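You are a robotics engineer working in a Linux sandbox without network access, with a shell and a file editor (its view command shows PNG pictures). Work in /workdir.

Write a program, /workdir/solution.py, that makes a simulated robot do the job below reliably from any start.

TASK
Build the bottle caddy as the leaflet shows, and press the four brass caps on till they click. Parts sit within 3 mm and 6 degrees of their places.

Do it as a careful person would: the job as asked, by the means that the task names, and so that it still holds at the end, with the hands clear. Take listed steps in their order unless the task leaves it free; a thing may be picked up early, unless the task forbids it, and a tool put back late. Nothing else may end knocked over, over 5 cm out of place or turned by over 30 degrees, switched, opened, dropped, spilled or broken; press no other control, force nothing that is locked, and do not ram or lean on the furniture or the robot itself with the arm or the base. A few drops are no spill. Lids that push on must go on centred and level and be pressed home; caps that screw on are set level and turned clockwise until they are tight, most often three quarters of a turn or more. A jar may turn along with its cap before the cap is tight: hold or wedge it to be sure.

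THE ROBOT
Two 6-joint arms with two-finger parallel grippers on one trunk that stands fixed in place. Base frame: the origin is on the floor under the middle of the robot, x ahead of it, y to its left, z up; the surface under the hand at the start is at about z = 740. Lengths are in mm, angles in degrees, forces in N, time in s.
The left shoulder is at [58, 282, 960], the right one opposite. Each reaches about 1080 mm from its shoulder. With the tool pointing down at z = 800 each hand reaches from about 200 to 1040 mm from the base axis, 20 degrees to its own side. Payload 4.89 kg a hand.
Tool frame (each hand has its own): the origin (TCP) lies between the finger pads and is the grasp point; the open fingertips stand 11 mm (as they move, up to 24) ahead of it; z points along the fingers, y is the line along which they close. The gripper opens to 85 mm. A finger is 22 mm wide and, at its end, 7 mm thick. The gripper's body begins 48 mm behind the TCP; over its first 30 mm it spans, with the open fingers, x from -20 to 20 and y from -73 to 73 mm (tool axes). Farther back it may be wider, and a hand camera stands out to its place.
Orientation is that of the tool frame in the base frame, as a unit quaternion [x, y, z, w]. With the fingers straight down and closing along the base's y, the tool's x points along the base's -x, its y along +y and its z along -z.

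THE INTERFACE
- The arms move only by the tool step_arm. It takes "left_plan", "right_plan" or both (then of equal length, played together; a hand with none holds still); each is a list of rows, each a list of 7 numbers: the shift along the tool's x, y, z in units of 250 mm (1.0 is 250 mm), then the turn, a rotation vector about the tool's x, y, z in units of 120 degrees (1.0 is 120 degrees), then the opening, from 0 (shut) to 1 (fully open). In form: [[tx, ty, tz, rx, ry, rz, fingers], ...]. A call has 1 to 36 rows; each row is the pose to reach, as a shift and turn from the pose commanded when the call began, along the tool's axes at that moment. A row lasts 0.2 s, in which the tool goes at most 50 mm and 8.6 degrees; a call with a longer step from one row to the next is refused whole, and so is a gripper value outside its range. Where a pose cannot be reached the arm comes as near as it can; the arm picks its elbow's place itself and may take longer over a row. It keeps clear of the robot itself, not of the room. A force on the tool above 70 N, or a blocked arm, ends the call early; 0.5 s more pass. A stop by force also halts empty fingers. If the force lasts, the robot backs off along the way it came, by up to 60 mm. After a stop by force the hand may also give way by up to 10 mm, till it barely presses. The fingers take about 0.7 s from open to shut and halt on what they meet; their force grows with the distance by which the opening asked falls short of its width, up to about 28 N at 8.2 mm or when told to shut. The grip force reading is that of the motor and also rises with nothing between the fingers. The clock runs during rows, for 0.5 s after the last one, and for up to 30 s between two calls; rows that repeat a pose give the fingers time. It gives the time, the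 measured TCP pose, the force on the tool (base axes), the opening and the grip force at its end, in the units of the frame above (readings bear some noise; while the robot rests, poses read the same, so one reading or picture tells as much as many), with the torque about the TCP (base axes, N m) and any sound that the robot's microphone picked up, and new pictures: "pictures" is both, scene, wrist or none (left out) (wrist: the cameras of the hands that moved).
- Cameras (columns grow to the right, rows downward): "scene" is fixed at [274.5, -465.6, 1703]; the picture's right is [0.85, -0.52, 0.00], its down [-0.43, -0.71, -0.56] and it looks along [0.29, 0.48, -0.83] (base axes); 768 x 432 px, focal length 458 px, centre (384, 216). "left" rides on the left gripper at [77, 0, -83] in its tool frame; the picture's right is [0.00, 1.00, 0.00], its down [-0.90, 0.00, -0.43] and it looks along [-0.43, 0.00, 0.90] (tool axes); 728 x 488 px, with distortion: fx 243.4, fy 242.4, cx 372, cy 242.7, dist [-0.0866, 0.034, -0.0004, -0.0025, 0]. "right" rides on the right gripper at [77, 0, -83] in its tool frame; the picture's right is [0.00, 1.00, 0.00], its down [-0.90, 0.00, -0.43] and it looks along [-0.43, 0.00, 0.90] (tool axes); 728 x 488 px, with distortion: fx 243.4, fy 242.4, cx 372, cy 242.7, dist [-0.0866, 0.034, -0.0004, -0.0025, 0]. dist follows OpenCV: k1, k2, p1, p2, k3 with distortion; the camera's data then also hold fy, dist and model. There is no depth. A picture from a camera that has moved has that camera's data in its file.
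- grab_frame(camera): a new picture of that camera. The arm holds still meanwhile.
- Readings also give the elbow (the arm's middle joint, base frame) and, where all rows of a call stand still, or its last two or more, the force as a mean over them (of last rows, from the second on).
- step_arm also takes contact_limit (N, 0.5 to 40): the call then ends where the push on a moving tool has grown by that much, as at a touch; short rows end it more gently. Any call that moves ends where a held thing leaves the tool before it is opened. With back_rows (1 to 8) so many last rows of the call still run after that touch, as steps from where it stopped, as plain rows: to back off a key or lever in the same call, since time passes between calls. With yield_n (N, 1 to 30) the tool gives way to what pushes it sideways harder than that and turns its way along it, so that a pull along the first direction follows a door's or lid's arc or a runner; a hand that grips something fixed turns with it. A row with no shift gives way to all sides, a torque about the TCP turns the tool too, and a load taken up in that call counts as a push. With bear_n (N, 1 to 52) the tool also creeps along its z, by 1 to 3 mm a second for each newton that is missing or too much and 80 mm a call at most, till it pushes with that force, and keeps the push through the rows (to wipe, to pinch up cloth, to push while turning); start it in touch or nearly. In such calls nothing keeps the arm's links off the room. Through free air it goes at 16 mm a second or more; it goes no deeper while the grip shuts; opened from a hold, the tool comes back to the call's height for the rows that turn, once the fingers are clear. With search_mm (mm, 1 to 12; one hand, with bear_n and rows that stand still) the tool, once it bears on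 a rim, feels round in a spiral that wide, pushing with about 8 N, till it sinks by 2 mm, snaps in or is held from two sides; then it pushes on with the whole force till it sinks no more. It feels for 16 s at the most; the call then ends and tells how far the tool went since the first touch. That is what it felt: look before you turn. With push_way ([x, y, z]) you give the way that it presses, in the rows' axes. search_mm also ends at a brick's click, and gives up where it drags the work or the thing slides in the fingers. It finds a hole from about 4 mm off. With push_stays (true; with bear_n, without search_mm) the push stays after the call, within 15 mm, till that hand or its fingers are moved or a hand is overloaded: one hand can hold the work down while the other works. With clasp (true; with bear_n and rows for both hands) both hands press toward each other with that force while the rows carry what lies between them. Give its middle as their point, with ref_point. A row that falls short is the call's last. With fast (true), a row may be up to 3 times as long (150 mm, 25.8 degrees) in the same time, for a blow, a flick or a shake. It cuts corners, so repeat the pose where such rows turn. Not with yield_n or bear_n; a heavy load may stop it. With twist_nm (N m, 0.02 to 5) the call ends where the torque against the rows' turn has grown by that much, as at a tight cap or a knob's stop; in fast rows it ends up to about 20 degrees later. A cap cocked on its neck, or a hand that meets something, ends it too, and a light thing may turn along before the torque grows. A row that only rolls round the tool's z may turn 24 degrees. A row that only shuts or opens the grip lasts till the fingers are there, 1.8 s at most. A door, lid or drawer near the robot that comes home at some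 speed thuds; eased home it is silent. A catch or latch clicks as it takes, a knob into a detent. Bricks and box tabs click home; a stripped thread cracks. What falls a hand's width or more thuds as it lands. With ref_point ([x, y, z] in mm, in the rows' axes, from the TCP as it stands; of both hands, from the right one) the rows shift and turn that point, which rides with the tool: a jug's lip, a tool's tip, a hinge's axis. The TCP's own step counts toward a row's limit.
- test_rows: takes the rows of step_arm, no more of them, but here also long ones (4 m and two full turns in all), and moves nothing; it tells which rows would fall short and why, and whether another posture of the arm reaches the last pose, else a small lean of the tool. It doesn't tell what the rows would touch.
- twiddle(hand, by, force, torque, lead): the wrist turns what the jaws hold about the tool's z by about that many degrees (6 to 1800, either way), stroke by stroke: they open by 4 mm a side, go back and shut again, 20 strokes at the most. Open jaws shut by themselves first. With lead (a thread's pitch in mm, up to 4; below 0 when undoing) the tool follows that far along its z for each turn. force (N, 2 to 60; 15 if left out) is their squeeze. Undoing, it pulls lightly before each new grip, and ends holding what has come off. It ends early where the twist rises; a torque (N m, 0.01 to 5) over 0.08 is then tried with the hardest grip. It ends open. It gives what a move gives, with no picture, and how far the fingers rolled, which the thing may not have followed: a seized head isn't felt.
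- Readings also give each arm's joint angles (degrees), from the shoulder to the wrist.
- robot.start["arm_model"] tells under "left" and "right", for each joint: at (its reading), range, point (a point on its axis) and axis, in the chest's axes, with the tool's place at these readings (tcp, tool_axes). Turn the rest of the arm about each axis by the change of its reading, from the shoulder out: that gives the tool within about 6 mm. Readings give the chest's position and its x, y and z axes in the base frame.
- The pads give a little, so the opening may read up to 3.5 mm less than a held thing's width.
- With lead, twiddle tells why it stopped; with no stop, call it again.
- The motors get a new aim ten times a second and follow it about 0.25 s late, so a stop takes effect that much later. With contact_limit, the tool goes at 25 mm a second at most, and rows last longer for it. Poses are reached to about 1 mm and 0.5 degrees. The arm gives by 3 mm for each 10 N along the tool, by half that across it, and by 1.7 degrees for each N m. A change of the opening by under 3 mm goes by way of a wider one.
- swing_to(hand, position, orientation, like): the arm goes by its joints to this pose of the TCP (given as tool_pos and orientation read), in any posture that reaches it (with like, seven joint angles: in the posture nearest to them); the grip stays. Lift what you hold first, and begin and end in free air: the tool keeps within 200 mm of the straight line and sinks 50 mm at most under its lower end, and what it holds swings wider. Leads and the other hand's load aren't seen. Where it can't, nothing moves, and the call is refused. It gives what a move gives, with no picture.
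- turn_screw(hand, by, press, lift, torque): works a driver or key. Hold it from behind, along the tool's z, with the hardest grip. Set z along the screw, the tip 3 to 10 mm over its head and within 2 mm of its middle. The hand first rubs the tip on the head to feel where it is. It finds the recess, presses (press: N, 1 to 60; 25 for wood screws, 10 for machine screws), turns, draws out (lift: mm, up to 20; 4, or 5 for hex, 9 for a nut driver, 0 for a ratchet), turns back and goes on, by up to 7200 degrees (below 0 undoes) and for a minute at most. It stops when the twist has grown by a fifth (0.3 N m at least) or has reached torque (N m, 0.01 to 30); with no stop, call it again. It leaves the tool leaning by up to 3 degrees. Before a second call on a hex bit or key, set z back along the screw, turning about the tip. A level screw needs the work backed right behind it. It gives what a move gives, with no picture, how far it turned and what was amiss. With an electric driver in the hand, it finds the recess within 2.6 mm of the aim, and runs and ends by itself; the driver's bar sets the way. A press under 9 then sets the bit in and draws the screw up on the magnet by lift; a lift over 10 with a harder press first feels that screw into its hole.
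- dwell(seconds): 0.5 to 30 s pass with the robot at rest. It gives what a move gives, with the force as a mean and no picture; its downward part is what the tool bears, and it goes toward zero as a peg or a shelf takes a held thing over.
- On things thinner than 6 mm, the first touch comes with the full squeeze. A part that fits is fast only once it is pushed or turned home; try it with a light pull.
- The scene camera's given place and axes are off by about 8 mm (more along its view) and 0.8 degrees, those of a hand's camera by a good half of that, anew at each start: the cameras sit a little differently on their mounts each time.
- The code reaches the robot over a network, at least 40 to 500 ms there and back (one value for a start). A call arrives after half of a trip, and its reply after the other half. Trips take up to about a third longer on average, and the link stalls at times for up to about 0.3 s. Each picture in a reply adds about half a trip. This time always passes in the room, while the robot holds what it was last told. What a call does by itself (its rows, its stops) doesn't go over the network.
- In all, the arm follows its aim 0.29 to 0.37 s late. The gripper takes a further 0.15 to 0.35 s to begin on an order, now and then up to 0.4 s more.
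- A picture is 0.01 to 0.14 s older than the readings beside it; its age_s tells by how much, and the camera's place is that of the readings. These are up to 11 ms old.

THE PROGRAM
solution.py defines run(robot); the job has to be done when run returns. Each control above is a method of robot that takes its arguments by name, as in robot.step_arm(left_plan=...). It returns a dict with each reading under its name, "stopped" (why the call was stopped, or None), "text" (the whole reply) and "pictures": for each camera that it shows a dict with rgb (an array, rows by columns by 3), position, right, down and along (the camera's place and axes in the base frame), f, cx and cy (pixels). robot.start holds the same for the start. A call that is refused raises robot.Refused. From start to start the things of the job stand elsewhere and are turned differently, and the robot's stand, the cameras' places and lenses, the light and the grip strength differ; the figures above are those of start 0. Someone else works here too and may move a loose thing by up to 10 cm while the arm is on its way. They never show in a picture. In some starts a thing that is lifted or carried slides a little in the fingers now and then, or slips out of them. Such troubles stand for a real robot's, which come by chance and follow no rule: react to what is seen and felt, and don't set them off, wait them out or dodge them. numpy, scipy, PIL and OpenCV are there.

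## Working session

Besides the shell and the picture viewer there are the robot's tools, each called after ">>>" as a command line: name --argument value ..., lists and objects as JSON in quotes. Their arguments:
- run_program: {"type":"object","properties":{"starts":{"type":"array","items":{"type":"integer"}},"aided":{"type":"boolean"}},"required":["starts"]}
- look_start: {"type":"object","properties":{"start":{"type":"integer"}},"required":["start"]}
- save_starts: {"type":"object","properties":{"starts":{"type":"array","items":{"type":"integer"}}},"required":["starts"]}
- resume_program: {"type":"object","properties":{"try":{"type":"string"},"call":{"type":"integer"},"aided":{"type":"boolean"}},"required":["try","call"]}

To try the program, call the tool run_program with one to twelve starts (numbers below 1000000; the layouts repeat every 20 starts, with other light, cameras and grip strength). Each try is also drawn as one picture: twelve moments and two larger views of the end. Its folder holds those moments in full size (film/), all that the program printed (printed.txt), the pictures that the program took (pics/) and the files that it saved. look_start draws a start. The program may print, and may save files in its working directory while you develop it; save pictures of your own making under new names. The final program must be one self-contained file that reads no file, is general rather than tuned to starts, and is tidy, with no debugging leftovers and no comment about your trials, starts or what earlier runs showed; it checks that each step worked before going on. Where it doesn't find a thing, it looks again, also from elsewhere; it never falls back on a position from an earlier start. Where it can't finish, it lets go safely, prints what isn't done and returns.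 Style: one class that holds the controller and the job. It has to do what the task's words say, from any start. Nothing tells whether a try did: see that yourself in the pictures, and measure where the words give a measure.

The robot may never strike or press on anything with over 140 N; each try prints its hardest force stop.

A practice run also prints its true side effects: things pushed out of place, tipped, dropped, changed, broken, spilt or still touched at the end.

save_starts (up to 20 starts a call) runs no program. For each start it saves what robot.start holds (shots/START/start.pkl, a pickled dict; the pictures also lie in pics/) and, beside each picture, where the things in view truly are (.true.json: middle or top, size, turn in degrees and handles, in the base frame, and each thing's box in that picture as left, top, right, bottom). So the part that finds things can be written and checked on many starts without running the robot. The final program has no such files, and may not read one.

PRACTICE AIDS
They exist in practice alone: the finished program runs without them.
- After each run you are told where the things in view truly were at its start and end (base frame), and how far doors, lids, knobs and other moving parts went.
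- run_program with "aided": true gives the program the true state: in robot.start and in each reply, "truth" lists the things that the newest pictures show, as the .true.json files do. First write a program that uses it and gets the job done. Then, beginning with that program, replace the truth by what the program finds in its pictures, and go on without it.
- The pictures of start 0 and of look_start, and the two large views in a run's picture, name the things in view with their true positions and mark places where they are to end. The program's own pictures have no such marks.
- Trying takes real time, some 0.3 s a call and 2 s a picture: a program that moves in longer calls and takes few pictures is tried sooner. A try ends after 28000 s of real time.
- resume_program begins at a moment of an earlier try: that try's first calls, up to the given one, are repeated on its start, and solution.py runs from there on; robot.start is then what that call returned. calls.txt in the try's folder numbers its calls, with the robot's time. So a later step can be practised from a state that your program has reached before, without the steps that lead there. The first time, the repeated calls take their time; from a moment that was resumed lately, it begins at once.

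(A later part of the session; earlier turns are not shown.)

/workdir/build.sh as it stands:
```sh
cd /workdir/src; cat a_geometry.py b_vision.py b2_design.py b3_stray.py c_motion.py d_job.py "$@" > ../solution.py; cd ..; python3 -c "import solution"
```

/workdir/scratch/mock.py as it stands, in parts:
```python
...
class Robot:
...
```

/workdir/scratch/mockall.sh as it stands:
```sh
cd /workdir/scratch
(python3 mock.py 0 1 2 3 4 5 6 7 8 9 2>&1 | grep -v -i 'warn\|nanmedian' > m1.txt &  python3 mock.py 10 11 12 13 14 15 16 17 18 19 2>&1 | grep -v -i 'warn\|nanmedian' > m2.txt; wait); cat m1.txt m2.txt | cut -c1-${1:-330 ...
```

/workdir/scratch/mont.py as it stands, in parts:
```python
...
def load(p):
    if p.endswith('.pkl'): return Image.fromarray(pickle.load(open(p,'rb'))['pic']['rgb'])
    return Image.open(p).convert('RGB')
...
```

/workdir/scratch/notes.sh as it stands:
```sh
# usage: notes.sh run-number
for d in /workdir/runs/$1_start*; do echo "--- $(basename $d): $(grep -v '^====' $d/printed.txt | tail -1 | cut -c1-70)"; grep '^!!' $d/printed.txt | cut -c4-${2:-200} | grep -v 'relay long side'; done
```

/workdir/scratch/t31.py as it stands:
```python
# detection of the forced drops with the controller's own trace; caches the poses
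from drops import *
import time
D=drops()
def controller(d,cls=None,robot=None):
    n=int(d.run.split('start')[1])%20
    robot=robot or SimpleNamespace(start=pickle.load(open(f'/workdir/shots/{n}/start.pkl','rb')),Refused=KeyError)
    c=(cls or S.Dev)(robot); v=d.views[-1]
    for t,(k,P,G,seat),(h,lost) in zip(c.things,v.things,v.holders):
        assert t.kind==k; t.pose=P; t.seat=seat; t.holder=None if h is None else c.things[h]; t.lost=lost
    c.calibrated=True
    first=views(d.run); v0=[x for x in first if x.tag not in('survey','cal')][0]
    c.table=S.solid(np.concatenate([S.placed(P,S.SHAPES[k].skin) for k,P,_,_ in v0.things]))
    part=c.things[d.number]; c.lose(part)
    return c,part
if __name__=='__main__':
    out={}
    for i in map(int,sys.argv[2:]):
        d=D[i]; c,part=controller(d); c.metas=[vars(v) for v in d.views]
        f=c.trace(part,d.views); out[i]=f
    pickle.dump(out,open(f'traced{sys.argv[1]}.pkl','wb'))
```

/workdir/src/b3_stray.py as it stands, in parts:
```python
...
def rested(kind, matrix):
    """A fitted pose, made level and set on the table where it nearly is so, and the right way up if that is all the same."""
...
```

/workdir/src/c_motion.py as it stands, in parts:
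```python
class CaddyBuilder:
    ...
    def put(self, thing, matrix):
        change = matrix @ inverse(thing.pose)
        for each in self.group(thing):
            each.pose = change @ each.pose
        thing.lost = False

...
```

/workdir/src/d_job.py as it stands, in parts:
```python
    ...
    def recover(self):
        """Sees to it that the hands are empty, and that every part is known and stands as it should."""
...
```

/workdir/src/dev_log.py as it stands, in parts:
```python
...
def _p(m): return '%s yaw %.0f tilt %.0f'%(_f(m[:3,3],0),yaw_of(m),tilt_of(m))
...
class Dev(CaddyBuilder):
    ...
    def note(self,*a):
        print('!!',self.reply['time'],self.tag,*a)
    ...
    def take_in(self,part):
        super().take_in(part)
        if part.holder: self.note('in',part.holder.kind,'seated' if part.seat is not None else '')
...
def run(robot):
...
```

```bash
cd /workdir/scratch; cat > t32.py <<'EOF'
# kinematic recovery of the forced drops
from mock import *
from t31 import D,controller
F={**pickle.load(open('traced0.pkl','rb')),**pickle.load(open('traced1.pkl','rb'))}
for i in map(int,sys.argv[1:]):
    d=D[i]; r=Robot(int(d.run.split('start')[1])%20); c,part=controller(d,M,r); c.log=[]
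    if F[i].support<0.55: continue
    out=io.StringIO(); t=time.time()
    with contextlib.redirect_stdout(out):
        c.put(part,S.rested(part.kind,F[i].pose)); c.take_in(part); p0=part.pose
        try: c.recover()
        except RuntimeError as e: c.note('FAIL',e)
    txt=out.getvalue(); open(f'mockd{i}.txt','w').write(txt)
    print(i,d.kind,S._p(p0),'%.0fs'%(time.time()-t),[' '.join(l.split()[2:]).replace('relay '+d.kind+' early','') for l in txt.split('\n') if l.startswith('!!')],flush=True)
EOF
(python3 t32.py $(seq 0 2 35) > o0.txt 2>&1 & python3 t32.py $(seq 1 2 35) > o1.txt 2>&1; wait); cat o0.txt o1.txt | sort -n | cut -c1-330
```

```text
0 cap [578 -20 758] yaw 176 tilt 180 4s [' 4s NO PLAN', 'FAIL no hand can pick up the fallen cap']
1 long rail [652 -383 740] yaw -150 tilt 0 0s []
2 handle [701 63 871] yaw 61 tilt 120 20s [' 20s left [-67 0 106] z[0.7 0.0 -0.7] t9 o23 c19.9 to [610 517 750] yaw 180 tilt 0 c52.9 GIVER right [8 0 28] z[0.5 0.0 0.9] t9 o23 c17.9', 'in rack']
3 cap [779 -244 740] yaw -0 tilt 0 0s []
4 long rail [642 -207 760] yaw -3 tilt 0 0s []
5 long side [594 -62 761] yaw -85 tilt 49 2s [' 1s left [-10 0 75] z[0.0 0.0 -1.0] t6 o20 c3.2 to [610 195 750] yaw 0 tilt 0 c4.2', 'in rack']
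6 cap [399 -91 740] yaw -1 tilt 0 0s []
7 long rail [691 -345 740] yaw -1 tilt 0 0s []
8 short side [529 253 741] yaw -5 tilt 18 2s [' 2s left [0 0 75] z[0.0 0.0 -1.0] t6 o20 c3.2 to [560 295 750] yaw -0 tilt 0 c4.3', 'in rack']
9 cap [429 -111 740] yaw -0 tilt 0 0s []
10 long rail [580 -384 740] yaw 3 tilt 0 0s []
11 post [685 146 752] yaw 50 tilt 90 2s [' 1s left [-11 0 75] z[0.5 0.0 -0.9] t24 o38 c16.1 to [590 -200 760] yaw -90 tilt 0 c19.3', 'in stand']
12 short side [348 29 743] yaw -108 tilt 90 2s [' 1s NO PLAN', 'relay post early 1s right [0 0 76] z[0.0 0.0 -1.0] t24 o38 c1.1 to [590 -200 760] yaw 90 tilt 0 c2.1', 'in stand', ' 1s NO PLAN', 'FAIL no hand can pick up the fallen short side']
13 cap [427 130 761] yaw -1 tilt 0 0s []
14 post [507 -15 752] yaw -66 tilt 90 1s [' 1s left [-0 -14 48] z[0.0 0.7 -0.7] t24 o38 c17.9 to [550 -100 760] yaw 180 tilt 0 c21.4', 'in stand']
15 divider [471 227 753] yaw -167 tilt 66 5s [' 2s NO PLAN', 'relay post early 1s right [0 0 76] z[0.0 0.0 -1.0] t24 o38 c1.1 to [550 -100 760] yaw 90 tilt 0 c2.2', 'in stand', ' 2s NO PLAN', 'FAIL no hand can pick up the fallen divider']
16 cap [514 194 747] yaw -178 tilt 90 2s [' 2s right [-21 0 16] z[0.9 0.0 -0.5] t20 o25 c44.7 to [435 25 747] yaw -90 tilt 0 c48.0']
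17 long rail [458 21 740] yaw 122 tilt 0 0s []
18 cap [369 -462 740] yaw -0 tilt 0 0s []
19 long rail [576 -389 756] yaw -9 tilt 180 3s [' 3s left [-5 0 26] z[-0.7 0.0 -0.7] t24 o38 c19.1 to [685 100 740] yaw -90 tilt 0 c62.2 GIVER right [26 0 -7] z[-0.9 0.0 0.5] t24 o38 c23.6']
20 post [597 18 773] yaw 115 tilt 0 1s [' 1s right [0 0 76] z[0.0 0.0 -1.0] t24 o38 c1.1 to [600 -199 760] yaw 90 tilt 0 c2.2', 'in stand']
21 short side [190 27 757] yaw 171 tilt 56 2s [' 1s left [0 0 75] z[0.0 0.0 -1.0] t6 o20 c1.2 to [510 195 750] yaw -180 tilt 0 c2.3', 'in rack', 'relay post early 1s right [0 0 76] z[0.0 0.0 -1.0] t24 o38 c1.1 to [600 -199 760] yaw 90 tilt 0 c2.2', 'in stand']
22 cap [441 -40 740] yaw -0 tilt 0 0s []
23 long rail [487 -100 752] yaw -99 tilt 13 2s [' 2s right [15 -0 26] z[0.0 0.0 -1.0] t24 o38 c7.7 to [585 -375 740] yaw 180 tilt 0 c8.8']
24 cap [554 -199 761] yaw 0 tilt 0 0s []
25 short rail [611 -310 740] yaw 2 tilt 0 0s []
26 post [536 -163 752] yaw -13 tilt 90 1s [' 1s right [16 0 87] z[-0.9 0.0 -0.5] t24 o38 c25.3 to [530 -200 760] yaw 90 tilt 0 c27.2', 'in stand']
27 divider [557 194 767] yaw 180 tilt 30 12s [' 5s NO PLAN', 'relay post early 1s right [0 0 76] z[0.0 0.0 -1.0] t24 o38 c1.1 to [530 -200 760] yaw 90 tilt 0 c2.2', 'in stand', ' 6s NO PLAN', 'FAIL no hand can pick up the fallen divider']
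29 short rail [681 -377 756] yaw 169 tilt 180 2s [' 2s left [51 0 26] z[-0.7 0.0 -0.7] t24 o38 c19.6 to [685 -350 740] yaw 180 tilt 0 c59.1 GIVER right [15 0 -7] z[-0.9 0.0 0.5] t24 o38 c17.4']
30 post [471 172 773] yaw -129 tilt 0 1s [' 1s right [0 0 76] z[0.0 0.0 -1.0] t24 o38 c1.2 to [580 -50 760] yaw -180 tilt 0 c2.3', 'in stand']
31 divider [608 336 775] yaw 175 tilt 99 5s [' 3s left [0 0 63] z[0.0 0.0 -1.0] t6 o20 c1.1 to [610 345 750] yaw -0 tilt 0 c66.8 GIVER right [38 -13 38] z[0.0 1.0 -0.0] t77 o85 c33.6', 'in rack', 'relay post early 1s right [0 0 76] z[0.0 0.0 -1.0] t24 o38 c1.2 to [580 -50 760] yaw 90 tilt 0 c2.3', 'in stand']
33 long rail [657 -295 753] yaw -155 tilt 10 3s [' 2s right [15 -0 26] z[0.0 0.0 -1.0] t24 o38 c6.0 to [735 -350 740] yaw -135 tilt 0 c7.4']
34 post [605 -52 752] yaw 53 tilt 84 3s [' 2s left [0 0 76] z[0.0 0.0 -1.0] t24 o38 c1.1 to [540 -150 760] yaw -90 tilt 0 c31.4 GIVER right [10 0 53] z[-1.0 0.0 0.3] t24 o38 c15.5', 'in stand']
35 short side [713 126 800] yaw 134 tilt 90 6s [' 2s NO PLAN', 'relay post early 1s right [0 0 76] z[0.0 0.0 -1.0] t24 o38 c1.1 to [540 -150 760] yaw 90 tilt 0 c2.2', 'in stand', ' 2s NO PLAN', 'FAIL no hand can pick up the fallen short side']
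```

```bash
cd /workdir/scratch; sh mockall.sh 2000 | sed -e 's/relay long side//' -e 's/ yaw / /g' -e 's/ tilt 0//g' -e 's/z\[/[/g' -e 's/\.0 / /g' | cut -c1-420
```

```text
0 20s cpu sim 821 161 The cadd 0 ['long side  6s left [-101 0 82] [0.5 0 -0.9] t6 o20 c22.1 to [610 295 750] 180 c23.4']
1 25s cpu sim 846 165 The cadd 1 ['cal relay cap early 3s left [0 0 26] [0 0 -1.0] t20 o34 c1.3 to [435 0 740] -30 c2.4', 'long side  5s left [-101 0 82] [0.5 0 -0.9] t6 o20 c22.1 to [610 195 750] 180 c23.5']
2 22s cpu sim 831 160 The cadd 6 ['long side  7s left [-101 0 82] [0.5 0 -0.9] t6 o20 c22.1 to [560 295 750] 180 c23.2']
3 25s cpu sim 821 161 The cadd 1 ['long side  6s left [-101 0 82] [0.5 0 -0.9] t6 o20 c22 to [560 195 750] 180 c25.8']
4 25s cpu sim 834 160 The cadd 6 ['long side  7s left [-102 0 81] [0.7 0 -0.7] t6 o20 c21.8 to [460 332 750] 180 c23.8']
5 23s cpu sim 817 161 The cadd 1 ['long side  6s left [-108 0 94] [0.5 0 -0.9] t6 o20 c23.9 to [510 245 750] 180 c26.6']
6 33s cpu sim 865 164 The cadd 4 ['cal relay cap early 4s right [0 0 26] [0 0 -1.0] t20 o34 c1.2 to [435 125 740] 30 c2.5', 'long side  6s left [-102 0 81] [0.7 0 -0.7] t6 o20 c21.8 to [510 195 750] 180 c23.1']
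7 25s cpu sim 858 165 The cadd 1 ['cal relay cap early 2s right [0 0 26] [0 0 -1.0] t20 o34 c1.1 to [460 -50 740] 0 c2.2', 'long side  5s left [-101 0 82] [0.5 0 -0.9] t6 o20 c22.1 to [610 195 750] 180 c23.5']
8 22s cpu sim 809 160 The cadd 4 ['long side  6s left [-101 0 82] [0.5 0 -0.9] t6 o20 c22.4 to [660 245 750] 180 c24.4']
9 42s cpu sim 907 169 The cadd 1 ['cal relay short rail early 5s NO PLAN', 'cal relay cap early 2s right [0 0 26] [0 0 -1.0] t20 o34 c1.1 to [435 0 740] 30 c2.2', 'divider relay short rail early 3s NO PLAN', 'divider relay short rail early 4s NO PLAN', 'post relay short rail early 2s right [-32 0 26] [0 0 -1.0] t24 o29 c19.4 to [435 150 740] 90 c20.8', 'long side  7s left [-101 0 82] [0.5 0 -0.9] t6 o20 c22 to [560 1
10 27s cpu sim 839 164 The cadd 6 ['cal relay cap early 3s left [0 0 26] [0 0 -1.0] t20 o34 c1.2 to [485 -25 740] -60 c3.1', 'long side  6s left [-101 0 82] [0.5 0 -0.9] t6 o20 c22.1 to [560 295 750] 180 c23.2']
11 20s cpu sim 810 161 The cadd 1 ['long side  6s left [-102 0 81] [0.7 0 -0.7] t6 o20 c22.9 to [610 343 750] 180 c26.2']
12 22s cpu sim 831 159 The cadd 9 ['long side  6s left [-101 0 82] [0.5 0 -0.9] t6 o20 c22.2 to [610 345 750] 180 c23.5']
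13 24s cpu sim 861 164 The cadd 6 ['cal relay short rail early 1s left [32 -0 26] [0 0 -1.0] t24 o38 c2.3 to [460 50 740] -135 c4.1', 'long side  7s left [101 0 82] [-0.5 0 -0.9] t6 o20 c22.2 to [660 345 750] 180 c23.4']
14 36s cpu sim 884 169 The cadd 0 ['cal relay cap early 3s right [0 0 26] [0 0 -1.0] t20 o34 c2.3 to [510 -100 740] 30 c3.3', 'cal relay cap early 5s left [0 0 26] [0 0 -1.0] t20 o34 c1.7 to [560 -125 740] 30 c5.1', 'long side  6s left [-101 0 82] [0.5 0 -0.9] t6 o20 c22 to [560 195 750] 180 c24.2']
15 22s cpu sim 820 160 The cadd 5 ['long side  5s left [-102 0 81] [0.7 0 -0.7] t6 o20 c21.8 to [510 282 750] 180 c23.8']
16 27s cpu sim 864 165 The cadd 1 ['cal relay cap early 2s right [0 0 26] [0 0 -1.0] t20 o34 c1.2 to [385 0 740] 30 c2.3', 'long side  5s left [-101 0 82] [0.5 0 -0.9] t6 o20 c22.1 to [610 195 750] 180 c23.5']
17 30s cpu sim 866 165 The cadd 1 ['cal relay cap early 3s right [6 0 27] [-0.3 0 -1.0] t20 o34 c27.7 to [435 0 740] 0 c28.8', 'long side  6s left [-101 0 82] [0.5 0 -0.9] t6 o20 c22 to [560 245 750] 180 c23.2']
18 22s cpu sim 821 161 The cadd 0 ['long side  6s left [-102 0 81] [0.7 0 -0.7] t6 o20 c21.8 to [510 245 750] 180 c23.0']
19 25s cpu sim 855 165 The cadd 1 ['cal relay cap early 2s left [0 0 26] [0 0 -1.0] t20 o34 c1.2 to [510 -125 740] -30 c3.1', 'long side  6s left [-101 0 82] [0.5 0 -0.9] t6 o20 c22.1 to [610 195 750] 180 c23.5']
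```

```bash
cd /workdir; grep -l 'slipped' runs/0*/printed.txt | while read f; do echo $f $(grep 'slipped' $f | grep '^!!' | cut -c4-50 | tr '\n' ';'); done; grep -c ' slid ' runs/010*/printed.txt | tr '\n' ' '; sh build.sh dev_log.py
```

```text
runs/009_start21/printed.txt 156.3 divider TROUBLE it slipped out of the fin;
runs/009_start33/printed.txt 317.7 divider TROUBLE it slipped out of the fin;
runs/010_start46/printed.txt 777.5 long rail TROUBLE it slipped out of the f;
runs/010_start50/printed.txt 188.2 divider TROUBLE it slipped out of the fin;
runs/010_start51/printed.txt 790.5 handle TROUBLE it slipped out of the fing;
runs/011_start78/printed.txt 165.0 divider TROUBLE it slipped out of the fin;
runs/010_start41/printed.txt:8 runs/010_start43/printed.txt:1 runs/010_start45/printed.txt:5 runs/010_start46/printed.txt:5 runs/010_start47/printed.txt:4 runs/010_start48/printed.txt:9 runs/010_start50/printed.txt:0 runs/010_start51/printed.txt:7 runs/010_start52/printed.txt:10 runs/010_start54/printed.txt:3 runs/010_start56/printed.txt:17 runs/010_start57/printed.txt:4 
```

>>> run_program --starts '[21,46,50,51]' --aided true

```text
start 21: the program ran to its end; ended at 4090 s after 2118 calls; force stops 0; side effects: none; picture: runs/012_start21/film.png
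truly, at the start (base frame, mm): caddy base middle [644.0, -30.0, 750.0], turned -4.0 degrees; corner post middle [520.0, -200.0, 811.0], turned 90.0 degrees; corner post middle [580.0, -200.0, 811.0], turned 90.0 degrees; corner post middle [640.0, -200.0, 811.0], turned 90.0 degrees; corner post middle [700.0, -200.0, 811.0], turned 90.0 degrees; slotted divider middle [610.0, 195.0, 789.0], turned 0.0 degrees; short side middle [610.0, 269.0, 794.0], turned 0.0 degrees; long side middle [610.0, 343.0, 794.0], turned 0.0 degrees; slotted divider middle [610.0, 232.0, 789.0], turned 0.0 degrees; short side middle [610.0, 306.0, 794.0], turned 0.0 degrees; long side middle [610.0, 380.0, 794.0], turned 0.0 degrees; handle board middle [610.0, 417.0, 850.0], turned 0.0 degrees; long rail middle [578.0, -386.0, 748.0], turned 2.0 degrees; short rail middle [612.0, -257.0, 748.0], turned -1.0 degrees; long rail middle [710.0, -457.0, 748.0], turned -1.0 degrees; short rail middle [646.0, -321.0, 748.0], turned -170.0 degrees
truly, at the end (base frame, mm): caddy base middle [638.0, -29.0, 750.0], turned -5.0 degrees; corner post middle [748.0, -118.0, 811.0], turned 85.0 degrees; corner post middle [761.0, 42.0, 811.0], turned 175.0 degrees; corner post middle [527.0, 61.0, 811.0], turned -95.0 degrees; corner post middle [514.0, -100.0, 811.0], turned -5.0 degrees; slotted divider middle [676.0, -31.0, 792.0], turned -95.0 degrees; short side middle [755.0, -38.0, 804.0], turned -94.0 degrees; long side middle [643.0, 51.0, 804.0], turned -5.0 degrees; slotted divider middle [600.0, -26.0, 792.0], turned -94.0 degrees; short side middle [520.0, -21.0, 804.0], turned -95.0 degrees; long side middle [631.0, -109.0, 804.0], turned -5.0 degrees; handle board middle [637.0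, -29.0, 860.0], turned -4.0 degrees; long rail middle [631.0, -109.0, 858.0], turned -5.0 degrees; short rail middle [521.0, -19.0, 858.0], turned 85.0 degrees; long rail middle [644.0, 51.0, 858.0], turned -5.0 degrees; short rail middle [755.0, -38.0, 858.0], turned -95.0 degrees
====================================================================================================================================================================================================================================================================================================================================================================================================================================================================================================================================================================================================================================================================================================================================================================================================================================================================================================================================================================================================================================================================================================================================================================================================================================================================================================================================================================================================================================================================================================================================================================================================================================================================================================================================================================================================================================================================================================================================================================================================================================================================================================================================================================================================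===============================================================================================================================================================================================================================================================================================================================================================================================

start 46: the program ran to its end; ended at 1417 s after 720 calls; force stops 0; side effects: none; picture: runs/012_start46/film.png
truly, at the start (base frame, mm): caddy base middle [486.0, -22.0, 750.0], turned 25.0 degrees; corner post middle [420.0, -200.0, 811.0], turned 90.0 degrees; corner post middle [480.0, -200.0, 811.0], turned 90.0 degrees; corner post middle [540.0, -200.0, 811.0], turned 90.0 degrees; corner post middle [600.0, -200.0, 811.0], turned 90.0 degrees; slotted divider middle [510.0, 195.0, 789.0], turned 0.0 degrees; short side middle [510.0, 269.0, 794.0], turned 0.0 degrees; long side middle [510.0, 343.0, 794.0], turned 0.0 degrees; slotted divider middle [510.0, 232.0, 789.0], turned 0.0 degrees; short side middle [510.0, 306.0, 794.0], turned 0.0 degrees; long side middle [510.0, 380.0, 794.0], turned 0.0 degrees; handle board middle [510.0, 417.0, 850.0], turned 0.0 degrees; long rail middle [500.0, -335.0, 748.0], turned -1.0 degrees; short rail middle [536.0, -506.0, 748.0], turned -6.0 degrees; long rail middle [578.0, -403.0, 748.0], turned -2.0 degrees; short rail middle [683.0, -213.0, 748.0], turned -93.0 degrees
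truly, at the end (base frame, mm): caddy base middle [484.0, -22.0, 750.0], turned 25.0 degrees; corner post middle [410.0, -144.0, 812.0], turned 25.0 degrees; corner post middle [344.0, 2.0, 812.0], turned -65.0 degrees; corner post middle [624.0, -46.0, 812.0], turned 115.0 degrees; corner post middle [557.0, 100.0, 812.0], turned -156.0 degrees; slotted divider middle [519.0, -7.0, 792.0], turned -66.0 degrees; short side middle [590.0, 28.0, 804.0], turned -65.0 degrees; long side middle [450.0, 51.0, 804.0], turned 25.0 degrees; slotted divider middle [449.0, -38.0, 792.0], turned 114.0 degrees; short side middle [377.0, -70.0, 804.0], turned -65.0 degrees; long side middle [517.0, -96.0, 804.0], turned 24.0 degrees; handle board middle [484.0, -22.0, 860.0], turned 24.0 degrees; long rail middle [517.0, -96.0, 858.0], turned 24.0 degrees; short rail middle [591.0, 26.0, 858.0], turned 114.0 degrees; long rail middle [451.0, 51.0, 858.0], turned 24.0 degrees; short rail middle [377.0, -71.0, 858.0], turned -65.0 degrees
=============================================================================================================================================================================================================================================================================================================================================================================================================================================================================================================================================================================================================================================================================================================================================================================================================================================================================================================================================================================================================================================================================================================================================================================================================================================================================================================================================================================================================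======================================================================================================================================================================================================================================================================================================================================================================================================================================================================================================================================================================================================================================================================================================================================================================================================================================================================================================================================================================================================================================================================================================================================================================================

start 50: the program ran to its end; ended at 1824 s after 800 calls; force stops 0; side effects: none; picture: runs/012_start50/film.png
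truly, at the start (base frame, mm): caddy base middle [653.0, 89.0, 750.0], turned 86.0 degrees; corner post middle [470.0, -100.0, 811.0], turned 90.0 degrees; corner post middle [530.0, -100.0, 811.0], turned 90.0 degrees; corner post middle [590.0, -100.0, 811.0], turned 90.0 degrees; corner post middle [650.0, -100.0, 811.0], turned 90.0 degrees; slotted divider middle [560.0, 295.0, 789.0], turned 0.0 degrees; short side middle [560.0, 369.0, 794.0], turned 0.0 degrees; long side middle [560.0, 443.0, 794.0], turned 0.0 degrees; slotted divider middle [560.0, 332.0, 789.0], turned 0.0 degrees; short side middle [560.0, 406.0, 794.0], turned 0.0 degrees; long side middle [560.0, 480.0, 794.0], turned 0.0 degrees; handle board middle [560.0, 517.0, 850.0], turned 0.0 degrees; long rail middle [607.0, -278.0, 748.0], turned -3.0 degrees; short rail middle [645.0, -160.0, 748.0], turned 11.0 degrees; long rail middle [625.0, -401.0, 748.0], turned -179.0 degrees; short rail middle [418.0, -76.0, 748.0], turned 91.0 degrees
truly, at the end (base frame, mm): caddy base middle [653.0, 88.0, 750.0], turned 86.0 degrees; corner post middle [581.0, 211.0, 811.0], turned -94.0 degrees; corner post middle [725.0, -34.0, 812.0], turned 86.0 degrees; corner post middle [565.0, -23.0, 811.0], turned -4.0 degrees; slotted divider middle [655.0, 126.0, 792.0], turned -4.0 degrees; short side middle [661.0, 205.0, 804.0], turned -4.0 degrees; long side middle [733.0, 82.0, 804.0], turned -94.0 degrees; slotted divider middle [650.0, 50.0, 792.0], turned -4.0 degrees; short side middle [644.0, -29.0, 804.0], turned -4.0 degrees; long side middle [573.0, 94.0, 804.0], turned -94.0 degrees; handle board middle [653.0, 89.0, 860.0], turned -94.0 degrees; long rail middle [734.0, 82.0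, 858.0], turned 86.0 degrees; short rail middle [645.0, -29.0, 858.0], turned -4.0 degrees; long rail middle [573.0, 93.0, 858.0], turned -94.0 degrees; short rail middle [661.0, 205.0, 858.0], turned 176.0 degrees; post cap middle [725.0, -34.0, 876.0], turned 118.0 degrees
===========================================================================================================================================================================================================================================================================================================================================================================================================================================================================================================================================================================================================================================================================================================================================================================================================================================================================================================================================================================================================================================================================================================================================================================================================================================================================================================================================================================================================================================================================================================================================================================================================================================================================================================================================================================================================================================================================================================================================================================================================================================================================================================================================================================================================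========================================================================================================================================================================================================================================================================================================================================================================================

start 51: the program ran to its end; ended at 2278 s after 1084 calls; force stops 0; side effects: none; picture: runs/012_start51/film.png
truly, at the start (base frame, mm): caddy base middle [643.0, 41.0, 750.0], turned 7.0 degrees; corner post middle [520.0, -200.0, 811.0], turned 90.0 degrees; corner post middle [580.0, -200.0, 811.0], turned 90.0 degrees; corner post middle [640.0, -200.0, 811.0], turned 90.0 degrees; corner post middle [700.0, -200.0, 811.0], turned 90.0 degrees; slotted divider middle [610.0, 195.0, 789.0], turned 0.0 degrees; short side middle [610.0, 269.0, 794.0], turned 0.0 degrees; long side middle [610.0, 343.0, 794.0], turned 0.0 degrees; slotted divider middle [610.0, 232.0, 789.0], turned 0.0 degrees; short side middle [610.0, 306.0, 794.0], turned 0.0 degrees; long side middle [610.0, 380.0, 794.0], turned 0.0 degrees; handle board middle [610.0, 417.0, 850.0], turned 0.0 degrees; long rail middle [634.0, -382.0, 748.0], turned -2.0 degrees; short rail middle [606.0, -277.0, 748.0], turned 17.0 degrees; long rail middle [740.0, -495.0, 748.0], turned 11.0 degrees; short rail middle [784.0, -192.0, 748.0], turned 88.0 degrees
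truly, at the end (base frame, mm): caddy base middle [641.0, 40.0, 750.0], turned 6.0 degrees; corner post middle [533.0, -53.0, 812.0], turned 6.0 degrees; corner post middle [766.0, -27.0, 811.0], turned 96.0 degrees; corner post middle [516.0, 107.0, 811.0], turned -84.0 degrees; short side middle [757.0, 53.0, 804.0], turned -84.0 degrees; long side middle [633.0, 120.0, 804.0], turned 6.0 degrees; short side middle [524.0, 28.0, 804.0], turned -84.0 degrees; long side middle [649.0, -40.0, 804.0], turned 6.0 degrees; handle board middle [641.0, 40.0, 860.0], turned 7.0 degrees; short rail middle [757.0, 52.0, 858.0], turned 96.0 degrees; long rail middle [649.0, -40.0, 858.0], turned 6.0 degrees; short rail middle [524.0, 27.0, 858.0], turned 96.0 degrees; post cap middle [487.0, -172.0, 750.0], turned 148.0 degrees
==============================================================================================================================================================================================================================================================================================================================================================================================================================================================================================================================================================================================================================================================================================================================================================================================================================================================================================================================================================================================================================================================================================================================================================================================================================================================================================================================================================================================================================================================================================================================================================================================================================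=====================================================================================================================================================================================================================================================================================================================================================================================================================================================================================================================================================================================================================================================================================================================================================================================================================================================================================================================================================================
```

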